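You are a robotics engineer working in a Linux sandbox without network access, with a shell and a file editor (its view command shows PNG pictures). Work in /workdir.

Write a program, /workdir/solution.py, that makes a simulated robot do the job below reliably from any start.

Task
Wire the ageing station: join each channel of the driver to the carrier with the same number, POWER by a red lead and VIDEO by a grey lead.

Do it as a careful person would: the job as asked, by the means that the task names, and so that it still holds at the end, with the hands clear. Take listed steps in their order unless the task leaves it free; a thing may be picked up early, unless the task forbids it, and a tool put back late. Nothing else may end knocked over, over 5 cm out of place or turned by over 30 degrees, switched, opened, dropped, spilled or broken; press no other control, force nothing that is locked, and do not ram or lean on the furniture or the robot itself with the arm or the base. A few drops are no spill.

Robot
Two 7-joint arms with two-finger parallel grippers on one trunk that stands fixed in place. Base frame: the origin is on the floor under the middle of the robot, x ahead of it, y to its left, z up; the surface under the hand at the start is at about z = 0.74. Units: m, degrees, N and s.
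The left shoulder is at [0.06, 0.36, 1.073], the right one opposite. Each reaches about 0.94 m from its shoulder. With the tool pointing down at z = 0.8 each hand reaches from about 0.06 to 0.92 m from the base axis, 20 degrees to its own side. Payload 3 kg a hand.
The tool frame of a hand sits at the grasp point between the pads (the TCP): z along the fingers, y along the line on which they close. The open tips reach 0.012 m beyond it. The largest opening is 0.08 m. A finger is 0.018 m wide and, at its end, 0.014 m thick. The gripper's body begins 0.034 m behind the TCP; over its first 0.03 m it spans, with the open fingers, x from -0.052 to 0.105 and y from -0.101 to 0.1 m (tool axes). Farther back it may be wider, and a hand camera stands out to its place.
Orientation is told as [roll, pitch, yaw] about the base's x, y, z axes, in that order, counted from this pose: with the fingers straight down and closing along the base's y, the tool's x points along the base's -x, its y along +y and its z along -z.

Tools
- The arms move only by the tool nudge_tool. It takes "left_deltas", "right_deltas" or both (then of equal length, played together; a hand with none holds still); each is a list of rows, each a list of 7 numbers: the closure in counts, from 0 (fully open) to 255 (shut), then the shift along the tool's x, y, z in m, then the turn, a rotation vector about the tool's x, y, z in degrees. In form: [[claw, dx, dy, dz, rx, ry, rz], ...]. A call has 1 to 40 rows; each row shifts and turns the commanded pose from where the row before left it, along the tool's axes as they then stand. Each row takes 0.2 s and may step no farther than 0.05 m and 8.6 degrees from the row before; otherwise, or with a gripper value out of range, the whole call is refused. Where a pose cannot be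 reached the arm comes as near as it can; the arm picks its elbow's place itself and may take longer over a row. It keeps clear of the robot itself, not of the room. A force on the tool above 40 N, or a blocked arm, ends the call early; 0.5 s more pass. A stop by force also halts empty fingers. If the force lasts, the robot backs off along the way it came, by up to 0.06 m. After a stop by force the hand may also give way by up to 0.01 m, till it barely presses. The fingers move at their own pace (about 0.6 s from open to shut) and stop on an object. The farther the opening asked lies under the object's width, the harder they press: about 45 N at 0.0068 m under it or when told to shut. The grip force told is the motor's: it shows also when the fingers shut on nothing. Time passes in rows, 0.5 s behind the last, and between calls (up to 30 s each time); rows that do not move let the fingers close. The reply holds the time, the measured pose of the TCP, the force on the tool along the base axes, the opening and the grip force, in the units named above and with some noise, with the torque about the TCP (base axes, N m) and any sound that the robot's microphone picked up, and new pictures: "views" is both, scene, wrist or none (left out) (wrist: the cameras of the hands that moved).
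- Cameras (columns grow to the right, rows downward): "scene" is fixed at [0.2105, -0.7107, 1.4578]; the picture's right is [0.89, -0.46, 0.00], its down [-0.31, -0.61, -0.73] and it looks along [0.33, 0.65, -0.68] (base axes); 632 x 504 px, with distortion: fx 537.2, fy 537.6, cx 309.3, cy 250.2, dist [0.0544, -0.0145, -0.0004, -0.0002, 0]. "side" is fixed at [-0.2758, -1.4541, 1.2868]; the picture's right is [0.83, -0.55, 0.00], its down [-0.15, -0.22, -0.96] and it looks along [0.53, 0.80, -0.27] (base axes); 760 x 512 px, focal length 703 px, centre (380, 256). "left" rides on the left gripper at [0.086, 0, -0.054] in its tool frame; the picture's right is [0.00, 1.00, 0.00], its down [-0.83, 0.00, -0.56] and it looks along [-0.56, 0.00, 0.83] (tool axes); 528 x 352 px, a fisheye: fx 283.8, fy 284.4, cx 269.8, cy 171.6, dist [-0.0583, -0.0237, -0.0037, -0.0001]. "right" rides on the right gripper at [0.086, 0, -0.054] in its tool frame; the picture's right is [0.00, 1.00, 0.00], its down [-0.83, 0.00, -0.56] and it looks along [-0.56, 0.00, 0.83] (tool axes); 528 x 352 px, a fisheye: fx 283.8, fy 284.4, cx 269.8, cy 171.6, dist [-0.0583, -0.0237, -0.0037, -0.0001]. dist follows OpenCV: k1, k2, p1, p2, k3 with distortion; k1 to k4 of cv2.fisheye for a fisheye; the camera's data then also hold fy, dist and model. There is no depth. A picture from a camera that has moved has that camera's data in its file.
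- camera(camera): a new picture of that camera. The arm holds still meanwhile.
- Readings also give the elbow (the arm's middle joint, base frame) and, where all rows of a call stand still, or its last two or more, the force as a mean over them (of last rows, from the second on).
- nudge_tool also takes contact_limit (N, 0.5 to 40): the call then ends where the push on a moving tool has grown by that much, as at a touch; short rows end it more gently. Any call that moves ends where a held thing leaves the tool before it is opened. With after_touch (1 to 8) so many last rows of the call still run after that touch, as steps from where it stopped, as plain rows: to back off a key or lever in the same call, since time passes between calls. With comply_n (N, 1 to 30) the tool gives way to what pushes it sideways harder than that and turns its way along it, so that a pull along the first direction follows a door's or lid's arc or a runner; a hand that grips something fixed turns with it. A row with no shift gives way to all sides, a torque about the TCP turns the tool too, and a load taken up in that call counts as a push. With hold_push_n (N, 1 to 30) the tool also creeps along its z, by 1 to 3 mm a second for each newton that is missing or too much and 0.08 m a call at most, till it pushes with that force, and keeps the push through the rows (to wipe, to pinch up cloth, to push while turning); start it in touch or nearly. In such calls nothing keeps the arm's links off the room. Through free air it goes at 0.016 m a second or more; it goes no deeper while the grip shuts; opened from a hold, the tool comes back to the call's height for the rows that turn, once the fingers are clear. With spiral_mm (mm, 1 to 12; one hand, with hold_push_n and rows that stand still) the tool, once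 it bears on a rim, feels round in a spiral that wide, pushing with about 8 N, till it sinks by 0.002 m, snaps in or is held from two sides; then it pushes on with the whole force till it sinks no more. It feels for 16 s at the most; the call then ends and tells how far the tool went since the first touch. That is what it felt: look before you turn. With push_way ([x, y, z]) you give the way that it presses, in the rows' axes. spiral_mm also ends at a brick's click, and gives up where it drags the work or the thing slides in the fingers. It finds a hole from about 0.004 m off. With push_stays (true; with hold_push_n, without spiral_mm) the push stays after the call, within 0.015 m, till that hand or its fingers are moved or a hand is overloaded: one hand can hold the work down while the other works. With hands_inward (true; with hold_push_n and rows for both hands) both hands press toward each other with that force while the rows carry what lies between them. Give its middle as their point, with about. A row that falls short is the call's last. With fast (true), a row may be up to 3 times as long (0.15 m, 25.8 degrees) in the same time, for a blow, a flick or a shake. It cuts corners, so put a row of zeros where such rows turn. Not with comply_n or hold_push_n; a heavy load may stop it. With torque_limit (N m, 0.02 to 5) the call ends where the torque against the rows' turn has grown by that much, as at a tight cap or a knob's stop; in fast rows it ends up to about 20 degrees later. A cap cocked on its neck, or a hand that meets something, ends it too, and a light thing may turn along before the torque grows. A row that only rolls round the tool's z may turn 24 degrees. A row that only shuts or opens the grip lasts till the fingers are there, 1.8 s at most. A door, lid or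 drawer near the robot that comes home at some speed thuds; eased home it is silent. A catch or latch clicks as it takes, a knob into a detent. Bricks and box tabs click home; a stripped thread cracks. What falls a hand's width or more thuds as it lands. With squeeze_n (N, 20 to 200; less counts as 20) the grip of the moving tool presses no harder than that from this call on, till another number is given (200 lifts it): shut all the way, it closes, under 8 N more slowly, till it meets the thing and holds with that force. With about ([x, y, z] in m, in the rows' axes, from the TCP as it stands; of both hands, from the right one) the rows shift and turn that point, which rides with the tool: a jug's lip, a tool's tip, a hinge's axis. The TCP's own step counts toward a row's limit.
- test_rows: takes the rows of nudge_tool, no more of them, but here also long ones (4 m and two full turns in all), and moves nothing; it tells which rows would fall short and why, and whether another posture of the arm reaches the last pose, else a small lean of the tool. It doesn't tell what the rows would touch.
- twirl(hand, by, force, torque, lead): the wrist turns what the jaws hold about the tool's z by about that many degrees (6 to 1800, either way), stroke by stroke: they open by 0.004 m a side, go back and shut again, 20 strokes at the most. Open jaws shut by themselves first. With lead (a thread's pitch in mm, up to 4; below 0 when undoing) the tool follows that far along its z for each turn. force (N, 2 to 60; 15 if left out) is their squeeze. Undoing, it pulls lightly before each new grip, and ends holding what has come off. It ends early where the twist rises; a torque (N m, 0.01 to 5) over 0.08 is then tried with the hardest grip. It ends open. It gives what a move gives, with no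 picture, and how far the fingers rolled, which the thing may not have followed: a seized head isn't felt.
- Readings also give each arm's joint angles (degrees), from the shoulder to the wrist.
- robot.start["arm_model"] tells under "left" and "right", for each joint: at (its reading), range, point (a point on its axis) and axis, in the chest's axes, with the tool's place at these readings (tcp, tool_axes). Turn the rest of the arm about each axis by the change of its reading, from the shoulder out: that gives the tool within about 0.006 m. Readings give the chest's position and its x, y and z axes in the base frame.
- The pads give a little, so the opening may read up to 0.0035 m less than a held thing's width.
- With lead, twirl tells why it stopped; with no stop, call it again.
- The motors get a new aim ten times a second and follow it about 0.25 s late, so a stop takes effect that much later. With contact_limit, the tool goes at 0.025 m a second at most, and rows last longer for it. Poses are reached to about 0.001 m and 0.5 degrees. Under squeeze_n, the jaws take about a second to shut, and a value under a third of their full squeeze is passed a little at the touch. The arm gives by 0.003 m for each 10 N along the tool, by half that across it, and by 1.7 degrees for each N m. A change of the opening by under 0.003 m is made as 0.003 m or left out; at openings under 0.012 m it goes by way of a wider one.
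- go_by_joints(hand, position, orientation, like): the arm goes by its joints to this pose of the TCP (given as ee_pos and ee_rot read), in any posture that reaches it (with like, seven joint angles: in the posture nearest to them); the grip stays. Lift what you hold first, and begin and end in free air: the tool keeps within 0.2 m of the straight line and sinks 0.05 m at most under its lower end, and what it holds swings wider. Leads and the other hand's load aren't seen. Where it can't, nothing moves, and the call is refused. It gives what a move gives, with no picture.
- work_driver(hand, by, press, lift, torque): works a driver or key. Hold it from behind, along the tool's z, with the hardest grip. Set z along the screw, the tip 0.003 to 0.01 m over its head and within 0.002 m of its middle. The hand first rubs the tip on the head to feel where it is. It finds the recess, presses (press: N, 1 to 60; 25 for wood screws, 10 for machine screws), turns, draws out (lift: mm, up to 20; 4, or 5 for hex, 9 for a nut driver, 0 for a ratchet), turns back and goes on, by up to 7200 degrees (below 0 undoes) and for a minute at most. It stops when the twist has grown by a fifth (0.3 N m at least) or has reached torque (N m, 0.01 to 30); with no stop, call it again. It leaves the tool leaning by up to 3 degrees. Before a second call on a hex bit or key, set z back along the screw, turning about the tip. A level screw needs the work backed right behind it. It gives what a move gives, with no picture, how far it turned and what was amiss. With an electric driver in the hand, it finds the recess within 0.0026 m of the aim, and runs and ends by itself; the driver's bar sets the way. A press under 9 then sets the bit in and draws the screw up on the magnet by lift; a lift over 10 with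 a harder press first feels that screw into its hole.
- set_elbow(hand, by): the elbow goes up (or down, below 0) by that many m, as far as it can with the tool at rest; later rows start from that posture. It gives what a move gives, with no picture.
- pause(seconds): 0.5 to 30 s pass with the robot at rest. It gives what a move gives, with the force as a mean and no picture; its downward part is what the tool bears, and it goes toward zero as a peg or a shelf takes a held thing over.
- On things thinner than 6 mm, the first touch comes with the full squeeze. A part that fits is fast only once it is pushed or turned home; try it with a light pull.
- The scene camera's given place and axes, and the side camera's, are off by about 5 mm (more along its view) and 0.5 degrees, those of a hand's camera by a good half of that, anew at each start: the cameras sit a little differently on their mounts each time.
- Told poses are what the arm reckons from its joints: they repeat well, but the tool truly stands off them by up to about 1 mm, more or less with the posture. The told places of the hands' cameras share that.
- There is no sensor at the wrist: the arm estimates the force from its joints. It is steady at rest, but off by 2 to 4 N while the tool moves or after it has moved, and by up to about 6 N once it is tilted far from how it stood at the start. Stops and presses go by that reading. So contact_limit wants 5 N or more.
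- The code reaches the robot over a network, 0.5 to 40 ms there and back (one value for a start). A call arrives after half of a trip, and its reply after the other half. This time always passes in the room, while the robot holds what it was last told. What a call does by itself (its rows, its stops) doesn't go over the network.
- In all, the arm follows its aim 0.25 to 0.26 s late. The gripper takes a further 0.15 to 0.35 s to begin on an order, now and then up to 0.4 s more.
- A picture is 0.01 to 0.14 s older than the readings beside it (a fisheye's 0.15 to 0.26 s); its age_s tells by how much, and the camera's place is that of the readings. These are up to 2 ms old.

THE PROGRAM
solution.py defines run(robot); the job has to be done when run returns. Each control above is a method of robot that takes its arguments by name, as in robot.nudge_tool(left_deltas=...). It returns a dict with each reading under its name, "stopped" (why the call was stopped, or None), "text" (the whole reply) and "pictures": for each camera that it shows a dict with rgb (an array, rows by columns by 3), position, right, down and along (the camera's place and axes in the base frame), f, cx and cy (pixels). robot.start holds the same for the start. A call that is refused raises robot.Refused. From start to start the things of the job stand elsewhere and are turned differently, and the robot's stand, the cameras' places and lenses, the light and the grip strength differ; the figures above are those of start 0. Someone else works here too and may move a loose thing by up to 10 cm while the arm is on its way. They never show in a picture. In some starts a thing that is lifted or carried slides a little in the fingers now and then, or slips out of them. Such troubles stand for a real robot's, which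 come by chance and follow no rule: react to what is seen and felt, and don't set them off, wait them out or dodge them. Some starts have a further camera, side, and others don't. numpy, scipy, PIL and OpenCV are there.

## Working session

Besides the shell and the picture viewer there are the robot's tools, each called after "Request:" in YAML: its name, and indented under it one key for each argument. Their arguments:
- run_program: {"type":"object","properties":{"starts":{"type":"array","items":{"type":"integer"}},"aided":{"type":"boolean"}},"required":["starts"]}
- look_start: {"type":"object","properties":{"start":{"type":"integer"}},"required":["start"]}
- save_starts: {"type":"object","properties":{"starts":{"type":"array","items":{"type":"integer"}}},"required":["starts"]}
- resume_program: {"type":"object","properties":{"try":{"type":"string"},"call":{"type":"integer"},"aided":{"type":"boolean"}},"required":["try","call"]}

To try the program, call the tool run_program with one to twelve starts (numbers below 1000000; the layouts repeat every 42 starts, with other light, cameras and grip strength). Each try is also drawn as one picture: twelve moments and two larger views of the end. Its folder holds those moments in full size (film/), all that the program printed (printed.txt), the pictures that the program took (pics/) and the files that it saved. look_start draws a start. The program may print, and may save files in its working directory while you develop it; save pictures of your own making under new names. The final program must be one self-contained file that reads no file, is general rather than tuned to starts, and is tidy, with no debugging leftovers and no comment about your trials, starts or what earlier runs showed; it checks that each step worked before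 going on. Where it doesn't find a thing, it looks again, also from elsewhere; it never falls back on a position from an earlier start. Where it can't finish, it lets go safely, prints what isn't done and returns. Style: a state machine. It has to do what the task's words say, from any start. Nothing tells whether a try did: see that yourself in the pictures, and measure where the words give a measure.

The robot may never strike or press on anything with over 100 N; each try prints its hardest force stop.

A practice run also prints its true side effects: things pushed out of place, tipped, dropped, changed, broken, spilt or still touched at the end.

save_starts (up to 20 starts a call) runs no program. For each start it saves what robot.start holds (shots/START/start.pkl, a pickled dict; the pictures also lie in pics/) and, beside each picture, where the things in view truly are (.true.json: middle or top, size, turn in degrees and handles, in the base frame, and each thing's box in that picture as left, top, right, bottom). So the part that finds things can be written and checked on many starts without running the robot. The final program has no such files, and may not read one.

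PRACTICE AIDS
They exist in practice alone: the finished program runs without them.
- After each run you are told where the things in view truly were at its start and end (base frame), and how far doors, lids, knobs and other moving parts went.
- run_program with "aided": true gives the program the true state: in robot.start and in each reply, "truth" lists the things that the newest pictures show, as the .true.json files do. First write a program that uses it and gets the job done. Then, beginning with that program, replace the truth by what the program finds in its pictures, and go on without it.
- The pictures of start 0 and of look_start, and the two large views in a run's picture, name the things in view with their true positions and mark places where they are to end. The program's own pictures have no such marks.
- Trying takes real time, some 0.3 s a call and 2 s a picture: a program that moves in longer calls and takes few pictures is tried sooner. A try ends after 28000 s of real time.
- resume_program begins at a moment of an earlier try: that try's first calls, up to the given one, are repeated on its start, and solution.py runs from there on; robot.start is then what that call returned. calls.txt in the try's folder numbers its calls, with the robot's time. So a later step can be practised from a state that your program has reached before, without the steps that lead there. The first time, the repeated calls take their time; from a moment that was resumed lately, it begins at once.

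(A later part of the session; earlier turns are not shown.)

```bash
cd /workdir && for f in cases.py t6.py t10.py v1.py t14.py t13.py logviews.py multi.py brief.sh calls.py dev.py; do echo "#### $f"; cat tmp/$f; done; ls runs | tail -30
```

```text
#### cases.py
"""Collect each approach of logged tries: the survey's and the approach's views, the plug, the seated sockets."""
exec(open('/workdir/tmp/dev.py').read())
from logviews import Log
import re
def S(n): return Socket(int(n[1])-1,RED if n[2]=='r' else GREY,n[0]=='D')
pl=lambda p:'%s(%d,%d,%.1f y%d p%d r%d m%.2f)' % (p.colour[0], *(p.position * 1000), *angles(p.pose), p.match)
ps_=lambda m:'(%.0f,%.0f,%.1f y%.0f p%.0f r%.0f)' % (*(m[:3, 3] * 1000), *angles(m@FINGERS_DOWN))
def parse_plugs(t): return [Plug(RED if c=='r' else GREY,pose(np.array([x,y,z],float)/1e3,float(a),float(b),float(r)),float(m)) for c,x,y,z,a,b,r,m in re.findall(r'([rg])\((-?\d+),(-?\d+),(-?[\d.]+) y(-?\d+) p(-?\d+) r(-?\d+) m(-?[\d.]+)\)',t)]
def approaches(run):
    seated=[];out=[]
    for l in open(f'/workdir/runs/{run}/notes.txt'):
        m=re.match(r'(\d+)-(\d+) t\d+ cpu\d+ (\w+): (.*)',l)
        if not m: continue
        a,b,name,t=int(m[1]),int(m[2]),m[3],m[4]
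        if name=='survey': first,loose=a,parse_plugs(t)
        if name=='choose' and '->' in t: sock=t.split()[-1]
        if name=='release': seated=seated+[sock]
        if name=='approach': out.append(dict(run=run,a=first,b=b,plug=parse_plugs(t)[0],loose=loose,sock=S(sock),seated=[S(n) for n in seated],text=t))
        if name in('pick','pull_free'): out[-1]['result']=name+t[-60:]*('FAILED' in t)
    return out
_logs={}
def views_of(c):
    if c['run'] not in _logs: _logs.clear(); _logs[c['run']]=Log('/workdir/runs/'+c['run'],globals())
    return _logs[c['run']].views(c['a'],c['b'])
def case(run,call): return [c for c in approaches(run) if c['b']>=call][0]
def setup(c):
    vs=views_of(c); others=[q for q in c['loose'] if q.colour!=c['plug'].colour or np.linalg.norm(q.position-c['plug'].position)>0.007]
    p=fit_plug(vs,c['plug'],neighbours(c['plug'],others)); return vs,p,others
def draw(relief,plug,g,extra=None,half=45,s=4):
    im=np.dstack([np.clip(relief.low/0.012,0,1)*255,relief.high*200,np.clip(relief.rigid/0.05,0,1)*200]).astype(np.uint8)
    im=cv2.resize(im,None,fx=s,fy=s,interpolation=0)
    px=lambda p:np.int32(((p[...,:2]-relief.corner)/0.002+0.5)[...,::-1]*s)
    for c,h in plug.parts: cv2.polylines(im,[px(apply(plug.pose,corners(np.subtract(c,h),np.add(c,h))[[0,2,6,4]]))],True,(255,255,255),1)
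    for gg,col in ((g,(255,255,0)),(extra,(255,0,255))):
      if gg:
        for T in (gg.tool,gg.entry):
            for lo,hi in gripper_boxes(gg.opening)[:2]: cv2.polylines(im,[px(apply(T,corners(lo,hi)[[1,3,7,5]]))],True,col,2 if T is gg.tool else 1)
    x,y=px(plug.position); im=np.pad(im,((half*s,)*2,(half*s,)*2,(0,0)))
    return im[y:y+2*half*s,x:x+2*half*s]
#### t6.py
exec(open('/workdir/tmp/cases.py').read())
out=[]
for run,call in (('014_start3',176),('014_start3',378),('014_start4',208),('014_start4',225),('014_start5',130),('014_start11',132),('014_start11',635),('014_start0',699),('014_start0',347),('014_start0',365),('014_start2',359),('014_start7',204)):
    c=case(run,call); vs,p,others=setup(c); t=time.time()
    R=Relief(vs,p,others,c['seated']); g=plan_plug_grasp(R,vs[0].hand,p.settled(),c['sock'],15)
    print(run,call,pl(p),'%.1fs'%(time.time()-t),g and 'c%.1f %s sweep %.0f'%(g.cost,ps_(g.tool),np.linalg.norm((g.entry-g.tool)[:2,3])*1e3))
    out.append(draw(R,p,g))
save(np.vstack([np.hstack(out[i:i+4]) for i in (0,4,8)]))
#### t10.py
exec(open('/workdir/tmp/dev.py').read())
sk=lambda s:('D' if s.on_driver else 'C') + str(s.channel + 1) + s.colour[0]
def clearance(plug,link):
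    loop=loop_of(link); return np.linalg.norm(loop-(plug.position[:2]-0.002*plug.pose[:2,0]),axis=1).min()
if len(sys.argv)>1: exec(open(sys.argv[1]).read())
tot=[]
for s,L in sorted(pickle.load(open('/workdir/tmp/layouts.pkl','rb')).items()):
    leads=[tuple(Plug(*p) for p in l) for l in L]; wired=[]; txt=[]; t=time.time()
    while leads:
        o=plan_order(leads,wired); lead,link=min(o,key=o.get); _,p,sock=first_move(lead,link); q=lead[lead[0] is p]
        cl=[min([clearance(x,w) for w in wired]+[0.099]) for x in (p,q)]; own=abs(sock.y-q.position[1])
        tot+=[min(cl[0],1),min(cl[1],own)]
        txt.append('%d>%s'%(np.mean([x.position[1] for x in lead])*1e3,sk(sock))+''.join('[%s%d]'%(n,v*1e3) for n,v in zip('abo',cl+[own]) if v<0.032)+'S'*(squeeze(link,wired)>1))
        leads.remove(lead); wired.append(link)
    print(s,' '.join(txt))
tot=np.array(tot); print([(tot<x).sum() for x in (0.012,0.02,0.028,0.04)],len(tot))
#### v1.py
def burial(plug, link):
    d=clearance(plug,link)
    beside = min(abs(plug.position[1] - socket.y) for socket in (link, link.mate))
    return 10*ramp(d,0.04,0.008)**2 + 3 * ramp(plug.position[0], -0.07, -0.05) * ramp(beside, 0.055, 0.04)
def first_move(lead, link):
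    leftward = sum(plug.pose[:3, 1] for plug in lead) + (0, 0.5, 0)
    plugs = sorted(lead, key=lambda plug: plug.position @ leftward)
    moves = list(zip(plugs, sorted((link, link.mate), key=lambda socket: socket.y)))
    ways = []
    for side, (plug, socket), (partner, mate) in ((1, *moves), (-1, *moves[::-1])):
        first, second = (np.linalg.norm(p.position[:2] - (-0.04, s.y)) for p, s in ((plug, socket), (partner, mate)))
        crossing = ramp(side * (socket.y - partner.position[1]), -0.07, -0.01)**2
        ways.append(((first / 0.25) ** 4 + (second / 0.3) ** 4 + 10 * crossing, plug, socket))
    return min(ways, key=lambda way: way[0])
#### t14.py
exec(open('/workdir/tmp/cases.py').read())
for run in sys.argv[1:]:
    L=Log('/workdir/runs/'+run,globals()); loose=[]; nseat={RED:0,GREY:0}; rows=[]
    for l in L.notes:
        m=re.match(r'(\d+)-(\d+) t\d+ cpu\d+ (\w+): (.*)',l)
        if not m: continue
        a,b,name,t=int(m[1]),int(m[2]),m[3],m[4]
        if name in('choose','approach') and parse_plugs(t): target=parse_plugs(t)[0]
        if name=='release': nseat[target.colour]+=1; loose=[p for p in loose if not p.is_among([target],0.01)]
        if name=='survey' or (name=='overview' and not loose):
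            vs=L.views(a,b); y=target.position[1] if name=='survey' else 0; lo,hi=(y-0.2,y+0.2) if name=='survey' else (-0.5,0.5)
            found=find_plugs(vs,lo,hi,loose)
            for p in found: p.own=shares(vs,p)[0]; p.known=p.is_among(loose,0.01) or not loose
            loose=found+[o for o in loose if not lo+0.03<o.position[1]<hi-0.03 and not o.is_among(found,0.03)]
            for c in COLOURS:
                ps=sorted([p for p in loose if p.colour==c],key=lambda p:-(p.match+p.own+0.4*p.known)); n=8-nseat[c]
                if len(ps)!=n: print(run,a,c,len(ps),'of',n,' '.join('%s o%.2f k%d'%(pl(p),p.own,p.known) for p in ps[max(min(n,len(ps))-2,0):]))
                loose=[p for p in loose if p not in ps[n:]]
            rows+=[(p.match,p.own,p.known) for p in found if p in loose]
    r=np.array(rows); print(run,'kept: match',np.percentile(r[:,0],[0,5,50]).round(2),'own',np.percentile(r[:,1],[0,5,50]).round(2),'new',r[r[:,2]==0][:,:2].min(0).round(2) if (r[:,2]==0).any() else '')
#### t13.py
exec(open('/workdir/tmp/cases.py').read())
sk=lambda s:('D' if s.on_driver else 'C') + str(s.channel + 1) + s.colour[0]
for run,a,b in (('014_start1',658,688),('014_start3',754,784),('014_start5',558,588),('014_start0',535,566)):
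    L=Log('/workdir/runs/'+run,globals()); vs=L.views(a,b); seated=case(run,b)['seated']; t=[]
    off=np.vstack([L.hands['left'].carrier_offsets[:2],L.hands['right'].carrier_offsets[2:]])
    for s in SOCKETS:
        g=Plug.seated_in(s); o=0*off[0] if s.on_driver else off[s.channel]
        near=[v for v in vs if abs(v.position[1]-s.y)<0.22]
        p=fit_plug(near,g); d=(p.position-g.position-o)*1e3
        occ=occupancy(near,apply(g.pose,grid([-0.012,-0.008,-0.004],[-0.003,0.003],[0]).reshape(-1,3)))[:,COLOURS.index(s.colour)].mean()
        t.append('%s%s x%.1f z%.1f m%.2f o%.1f'%(sk(s),'*' if s in seated else ' ',d[0],d[2],p.match,occ))
    print(run,(off[:,:2]*1e3).round(1).tolist()); print('\n'.join(' | '.join(t[i:i+4]) for i in range(0,16,4)))
L=Log('/workdir/runs/014_start7',globals())
for n,h in L.hands.items(): print(n,h.shoulder,h.frame[:3,3],[(sk(s),round(1e3*h.spare_reach(tool_pose((0,s.y,SOCKET_HEIGHT))))) for s in sorted(SOCKETS,key=lambda s:-s.y)])
#### logviews.py
"""Rebuild calibrated views from a logged try without replaying its decisions."""
import sys,json,numpy as np
sys.path.insert(0,'/workdir/tmp')
from PIL import Image
from pic import index
class Log:
    def __init__(self,folder,G):
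        self.G=G; self.folder=folder; self.log=json.load(open(folder+'/log.json')); self.ix=index(folder)
        self.notes=open(folder+'/notes.txt').read().split('\n')
        st=self.log[0][2]
        for cam,p in st['pictures'].items(): p['rgb']=np.array(Image.open(f'{folder}/pics/000_{cam}.png').convert('RGB'))
        class R: start=st
        self.hands={n:G['Hand'](R,n) for n in ('left','right')}
        rig,_=G['locate_rig']([G['View'](st['pictures'][n],h) for n,h in self.hands.items()])
        end=int([l for l in self.notes if ' calibrate:' in l][-1].split()[0].split('-')[1])
        for n,h in self.hands.items():
            h.frame=h.frame@rig
            G['calibrate'](h,[self.view(i) for i in self.ix if 0<i<=end and self.log[i][1].get('camera')==n])
    def view(self,i):
        i=min(k for k in self.ix if k>=i)
        (n,p),=self.log[i][2]['pictures'].items(); h=self.hands[n]
        j=i
        while n+'_ee_pos' not in self.log[j][2]: j-=1
        h.note(self.log[j][2]); p=dict(p,rgb=np.array(Image.open(self.ix[i]).convert('RGB')))
        v=self.G['View'](p,h); v.call=i; v.hand=h; return v
    def views(self,a,b): return [self.view(i) for i in sorted(self.ix) if a<=i<=b]
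#### multi.py
"""multi.py run:call ... options s c g crop"""
import sys,cv2,numpy as np
sys.path.insert(0,'/workdir/tmp')
from pic import index
opt=dict(a.split('=') for a in sys.argv[1:] if '=' in a); s=float(opt.get('s',1)); cols=int(opt.get('c',3)); ims=[]; cache={}
for a in sys.argv[1:]:
    if '=' in a: continue
    run,calls=a.split(':')
    ix=cache.setdefault(run,index('/workdir/runs/'+run))
    for c in calls.split(','):
        k=min(i for i in ix if i>=int(c)); im=cv2.imread(ix[k])
        if 'crop' in opt:
            x0,y0,x1,y1=map(int,opt['crop'].split(',')); im=im[y0:y1,x0:x1]
        im=cv2.resize(np.clip(im*float(opt.get('g',1.3)),0,255).astype(np.uint8),None,fx=s,fy=s,interpolation=cv2.INTER_CUBIC)
        cv2.putText(im,run.split('_')[1][5:]+':'+str(k),(4,16),0,0.55,(0,255,255),2); ims.append(im)
while len(ims)%cols: ims.append(ims[0]*0)
cv2.imwrite('/workdir/tmp/m.png',np.vstack([np.hstack(ims[i:i+cols]) for i in range(0,len(ims),cols)]))
#### brief.sh
#!/bin/sh
# brief.sh folder from to
awk -v a=$2 -v b=$3 '{n=($1=="STOP"||$1=="HEARD")?$2+0:$1+0} n>=a&&n<=b' runs/$1/notes.txt | grep -v " survey:\| carry: $\| release: $" | sed 's/ cpu[0-9]*//; s/stopped in row/row/; s/the force on the tool changed by as much.*/contact/; s/the force on the tool passed its limit at/LIMIT/; s/(the readings are.*//; s/ (left hand)//; s/ (right hand)//' | cut -c1-${4:-170} | awk '!/choose/ || (last!=$NF){print} /choose/{last=$NF}'
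#### calls.py
import json,sys,numpy as np
L=json.load(open(f'/workdir/runs/{sys.argv[1]}/log.json'))
for i in range(int(sys.argv[2]),int(sys.argv[3])+1):
    n,k,o=L[i]
    if n!='nudge_tool': print(i,n,k); continue
    h='left' if 'left_deltas' in k else 'right'; R=np.array(k[h+'_deltas'])
    print(i,'t%.1f'%o['time'],h[0],'rows',len(R),'claw',int(R[0,0]),'sum',(R[:,1:4].sum(0)*1e3).round(1),{a:b for a,b in k.items() if 'deltas' not in a and a!='push_way'},'pos',np.round(np.array(o[h+'_ee_pos'])*1e3,1),'F',o[h+'_wrist_force'],'w%.1f'%(o[h+'_gripper_width']*1e3),'g%.0f'%o[h+'_finger_force'],(o['stopped'] or '')[:90].replace('stopped in ',''),o['text'][:60] if 'spiral_mm' not in k else '')
#### dev.py
import sys,glob,pickle,time,json; sys.path.insert(0,'/workdir/tmp')
exec(''.join(open(f).read() for f in sorted(glob.glob('/workdir/src/[a-y]_*.py'))))
np.set_printoptions(precision=4,suppress=True,linewidth=200)
def load_views(start):
    out=[]
    for d in pickle.load(open('/workdir/tmp/views.pkl','rb'))[start]:
        v=View.__new__(View); v.__dict__.update(d); v.rgb=v.rgb.astype(np.float32); v.__dict__.pop('warmth',None); out.append(v)
    return out
def draw_plug(im,view,plug,s=1,col=(255,255,0)):
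    for c,h in plug.parts[::3]:
        P=view.project(apply(plug.pose,corners(np.subtract(c,h),np.add(c,h))))
        P=((P+0.5)*s-0.5)
        if P.min()<-100: continue
        for i in range(8):
            for b in (1,2,4):
                if not i&b: cv2.line(im,tuple((P[i]*16).astype(int)),tuple((P[i|b]*16).astype(int)),col,1,cv2.LINE_AA,4)
def save(im,f='/workdir/tmp/m.png'): cv2.imwrite(f,np.clip(im,0,255).astype(np.uint8)[...,::-1])
def crops(vs,pt,ps=(),r=55,s=4,n=8):
    out=[]
    for v in vs:
        c=v.project(np.array(pt,float))
        if not v.shows(np.array(pt,float)): continue
        a=cv2.resize(v.rgb*1.5,None,fx=s,fy=s,interpolation=cv2.INTER_CUBIC).clip(0,255).astype(np.uint8)
        for p in ps: draw_plug(a,v,p,s)
        a=np.pad(a,((r*s,r*s),(r*s,r*s),(0,0))); x,y=(c*s).astype(int)
        out.append((np.linalg.norm(v.position-pt),a[y:y+2*r*s,x:x+2*r*s]))
    return np.hstack([o[1] for o in sorted(out,key=lambda o:o[0])[:n]])
def topview(vs,y0=-0.5,y1=0.5,x0=-0.4,x1=0.1,cell=0.0006,z=0.003):
    P=grid(np.arange(x1,x0,-cell),np.arange(y1,y0,-cell),[z]); T=0;W=1e-9
    for v in vs:
        ok=~(v.covered_by(gripper_boxes(v.opening),v.tool))
        s=v.sample(np.float32(np.dstack([v.rgb*ok[...,None],ok])),P); d=P-v.position
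        w=(abs(d[...,2])/np.linalg.norm(d,axis=-1))[...,None]**30
        T=T+s[...,:3]*w; W=W+s[...,3:]*w
    im=np.clip(T/W*1.4,0,255).astype(np.uint8)
    return im,lambda p:np.stack([(y1-np.asarray(p)[...,1])/cell,(x1-np.asarray(p)[...,0])/cell],-1).round().astype(np.int32)
004_start0
005_start0
006_start0
007_start0
008_start0
010_start7
011_start11
012_start0
012_start25
012_start3
012_start36
012_start38
012_start39
013_start0
013_start1
013_start2
013_start4
013_start5
013_start7
014_start0
014_start1
014_start11
014_start2
014_start3
014_start4
014_start5
014_start7
```

```bash
cd /workdir && ls runs/014_start1 runs/014_start1/film | head -50; ls runs/*.png 2>/dev/null | tail; sh tmp/brief.sh 014_start0 560 900 190 | head -70
```

```text
runs/014_start1:
calls.txt
film
film.png
log.json
notes.txt
pics
printed.txt
solution.py

runs/014_start1/film:
00_0s.png
01_37s.png
02_74s.png
03_113s.png
04_167s.png
05_248s.png
06_354s.png
07_494s.png
08_676s.png
09_799s.png
10_933s.png
11_1081s.png
567-567 t835 choose: right g(-52,19,7.9 y15 p-2 r0 m0.55) -> D2g
578-580 t854 approach: g(-52,18,7.7 y15 p-2 r-3 m0.74) grasp (-54.2,18.4,14.0 y15.1 p0.0 r0.0) o26 c0.0 s-0
581-587 t863 pick:  w15.1 held (2.3,0.0,-8.0 y0.0 p0.3 r0.0)
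591-593 t871 line_up: -10.7:3 -5.6:-0 -3.8:1 off [ 0.7 -0.5]
594-603 t878 push: -1.7:2 0.5:2 1.6:6 2.5:8 5.3:7 5.7:10 6.3:13 6.7:16 7.7:20 11.9:14 off [0.5 0.1] SNAP
607-607 t887 rise: 
608-608 t891 choose: left g(-64,63,7.4 y16 p-2 r3 m0.68) -> C2g
618-620 t908 approach: g(-65,63,7.8 y13 p-2 r-1 m0.74) grasp (-70.9,62.5,14.0 y13.5 p0.0 r0.0) o21 c2.6 s-19
621-627 t918 pick:  w15.1 held (6.1,0.0,-8.3 y0.0 p0.1 r0.0)
631-633 t931 line_up: -10.2:1 -6.2:2 -3.5:2 off [ 0.3 -0.4]
634-637 t934 push: -1.2:2 -0.7:8 -0.7:12 -0.7:19 off [0.7 0.6]
     STOP 641 row 2: it sank and bears again, or is held from two sides; the commanded pose is now the measured one
638-641 t940 feel: -0.5:3 6.1:2 off [1.8 1.9]
642-646 t944 push: 6.0:9 6.0:12 7.0:17 7.7:20 10.3:18 off [1.7 1.7] SNAP
650-650 t953 rise: 
651-651 t956 choose: right r(-115,-36,6.5 y25 p-1 r-5 m0.79) -> D3r
661-663 t973 approach: r(-114,-36,7.5 y25 p-3 r1 m0.80) grasp (-123.0,-40.1,14.0 y25.9 p0.0 r0.0) o17 c5.1 s18
664-670 t983 pick:  w11.1 held (8.9,0.0,-8.2 y0.0 p0.0 r0.0)
674-676 t995 line_up: -9.9:1 -6.7:2 -3.3:2 off [-0.   0.1]
677-683 t1000 push: -1.7:2 0.5:3 1.8:5 3.5:7 4.4:9 6.6:10 8.6:9 off [-0.9  1.3] SNAP
687-687 t1009 rise: 
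688-687 t1009 choose: right r(-86,-41,7.5 y45 p6 r-10 m0.77) -> C3r
697-699 t1026 approach: r(-84,-40,6.7 y54 p3 r-6 m0.77) grasp (-87.9,-41.2,13.9 y46.9 p0.0 r0.0) o25 c4.1 s41
     STOP 703 row 3: LIMIT 40 N 
700-703 t1036 pick:  w25.1 FAILED at (-88.2,-40.8,23.6 y46.9 p0.0 r0.0)
704-703 t1036 let_go: 
704-704 t1043 rise: 
714-716 t1058 approach: r(-72,-56,7.4 y44 p8 r-4 m0.75) grasp (-77.8,-61.8,17.5 y44.3 p-7.0 r0.0) o22 c4.3 s-43
     STOP 719 row 20: contact
717-719 t1067 pick:  w21.3 FAILED at (-71.3,-68.6,26.2 y44.0 p-7.0 r-0.2)
720-719 t1067 let_go: 
     STOP 720 row 6: contact
     STOP 722 row 3: contact
     STOP 723 row 3: contact
     STOP 724 row 3: contact
     STOP 726 row 3: contact
720-729 t1087 rise: 
740-742 t1106 approach: r(-85,-29,8.7 y60 p7 r-5 m0.68) grasp (-89.4,-34.5,15.9 y60.3 p0.0 r-3.0) o22 c3.2 s17
     STOP 746 row 4: contact
743-746 t1115 pick:  w22.4 FAILED at (-88.1,-34.3,22.6 y60.1 p0.1 r-2.9)
747-746 t1115 let_go: 
747-747 t1122 rise: 
757-759 t1140 approach: r(-74,-42,9.9 y54 p4 r-8 m0.68) grasp (-77.4,-42.5,18.6 y54.8 p0.0 r0.0) o22 c3.0 s26
     STOP 763 row 4: contact
760-763 t1148 pick:  w21.9 FAILED at (-77.2,-41.2,23.9 y54.9 p0.2 r-0.3)
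764-763 t1148 let_go: 
764-764 t1155 rise: 
775-777 t1174 approach: r(-58,-53,9.3 y47 p8 r0 m0.59) no grasp
778-783 t1186 pull_free: r(-58,-53,9.3 y47 p8 r0 m0.59) grasp (-78.2,-74.6,23.6 y53.0 p0.0 r0.0) o16 c2.3 s-21 w0.0
784-784 t1187 let_go: 
     STOP 785 row 5: contact
785-788 t1198 rise: 
799-801 t1214 approach: r(-69,-34,9.3 y57 p5 r-6 m0.67) no grasp
     STOP 808 row 7: contact
802-808 t1228 pull_free: r(-69,-34,9.3 y57 p5 r-6 m0.67) grasp (-109.5,-90.0,22.6 y38.2 p0.0 r0.0) o16 c5.3 s-27 w3.0
809-809 t1229 let_go: 
810-810 t1235 rise: 
820-822 t1254 approach: r(-67,-46,12.4 y66 p2 r19 m0.56) grasp (-70.2,-47.3,22.6 y58.8 p0.0 r0.0) o25 c4.4 s26
823-827 t1264 pick:  w0.0 FAILED at (-67.2,-49.0,23.7 y58.9 p-0.4 r-0.1)
     STOP 828 row 1: LIMIT 40 N 
828-828 t1265 let_go: 
829-829 t1271 rise: 
839-841 t1287 approach: r(-52,-53,12.0 y59 p3 r-21 m0.61) no grasp
     STOP 848 row 6: contact
842-848 t1300 pull_free: r(-52,-53,12.0 y59 p3 r-21 m0.61) grasp (-79.4,-94.5,24.7 y50.4 p0.0 r0.0) o16 c3.6 s-16 w3.2
849-849 t1301 let_go: 
850-850 t1308 rise: 
860-862 t1323 approach: r(-49,-54,9.6 y61 p4 r-14 m0.63) no grasp
     STOP 869 row 5: contact
863-869 t1336 pull_free: r(-49,-54,9.6 y61 p4 r-14 m0.63) grasp (-74.3,-95.2,23.6 y45.4 p0.0 r0.0) o16 c2.6 s-18 w3.5
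```

View /workdir/start0/pics/000_scene.png

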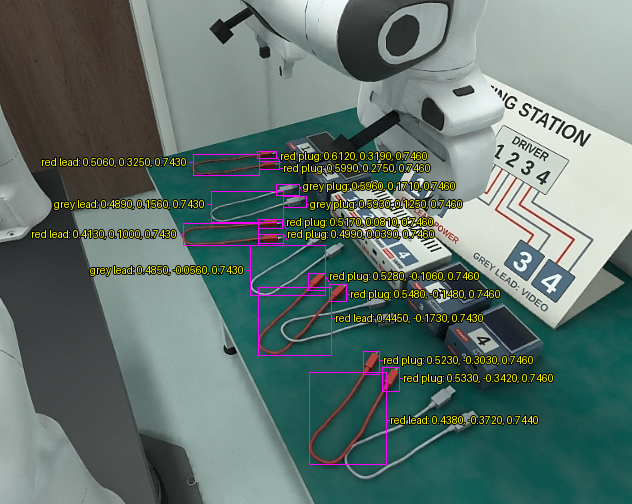

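```bash
cd /workdir && python3 -c "
import cv2,numpy as np
a=cv2.imread('runs/014_start1/film.png'); print(a.shape)
cv2.imwrite('tmp/m.png',a[-a.shape[0]*2//5:])
"; cat runs/014_start1/printed.txt; ls runs/014_start1/pics | tail -5
```

```text
(1000, 1280, 3)
seated 16 {'overview': 3, 'pick': 16, 'carry': 16, 'feel': 3}
793_right.png
801_right.json
801_right.png
804_right.json
804_right.png
```

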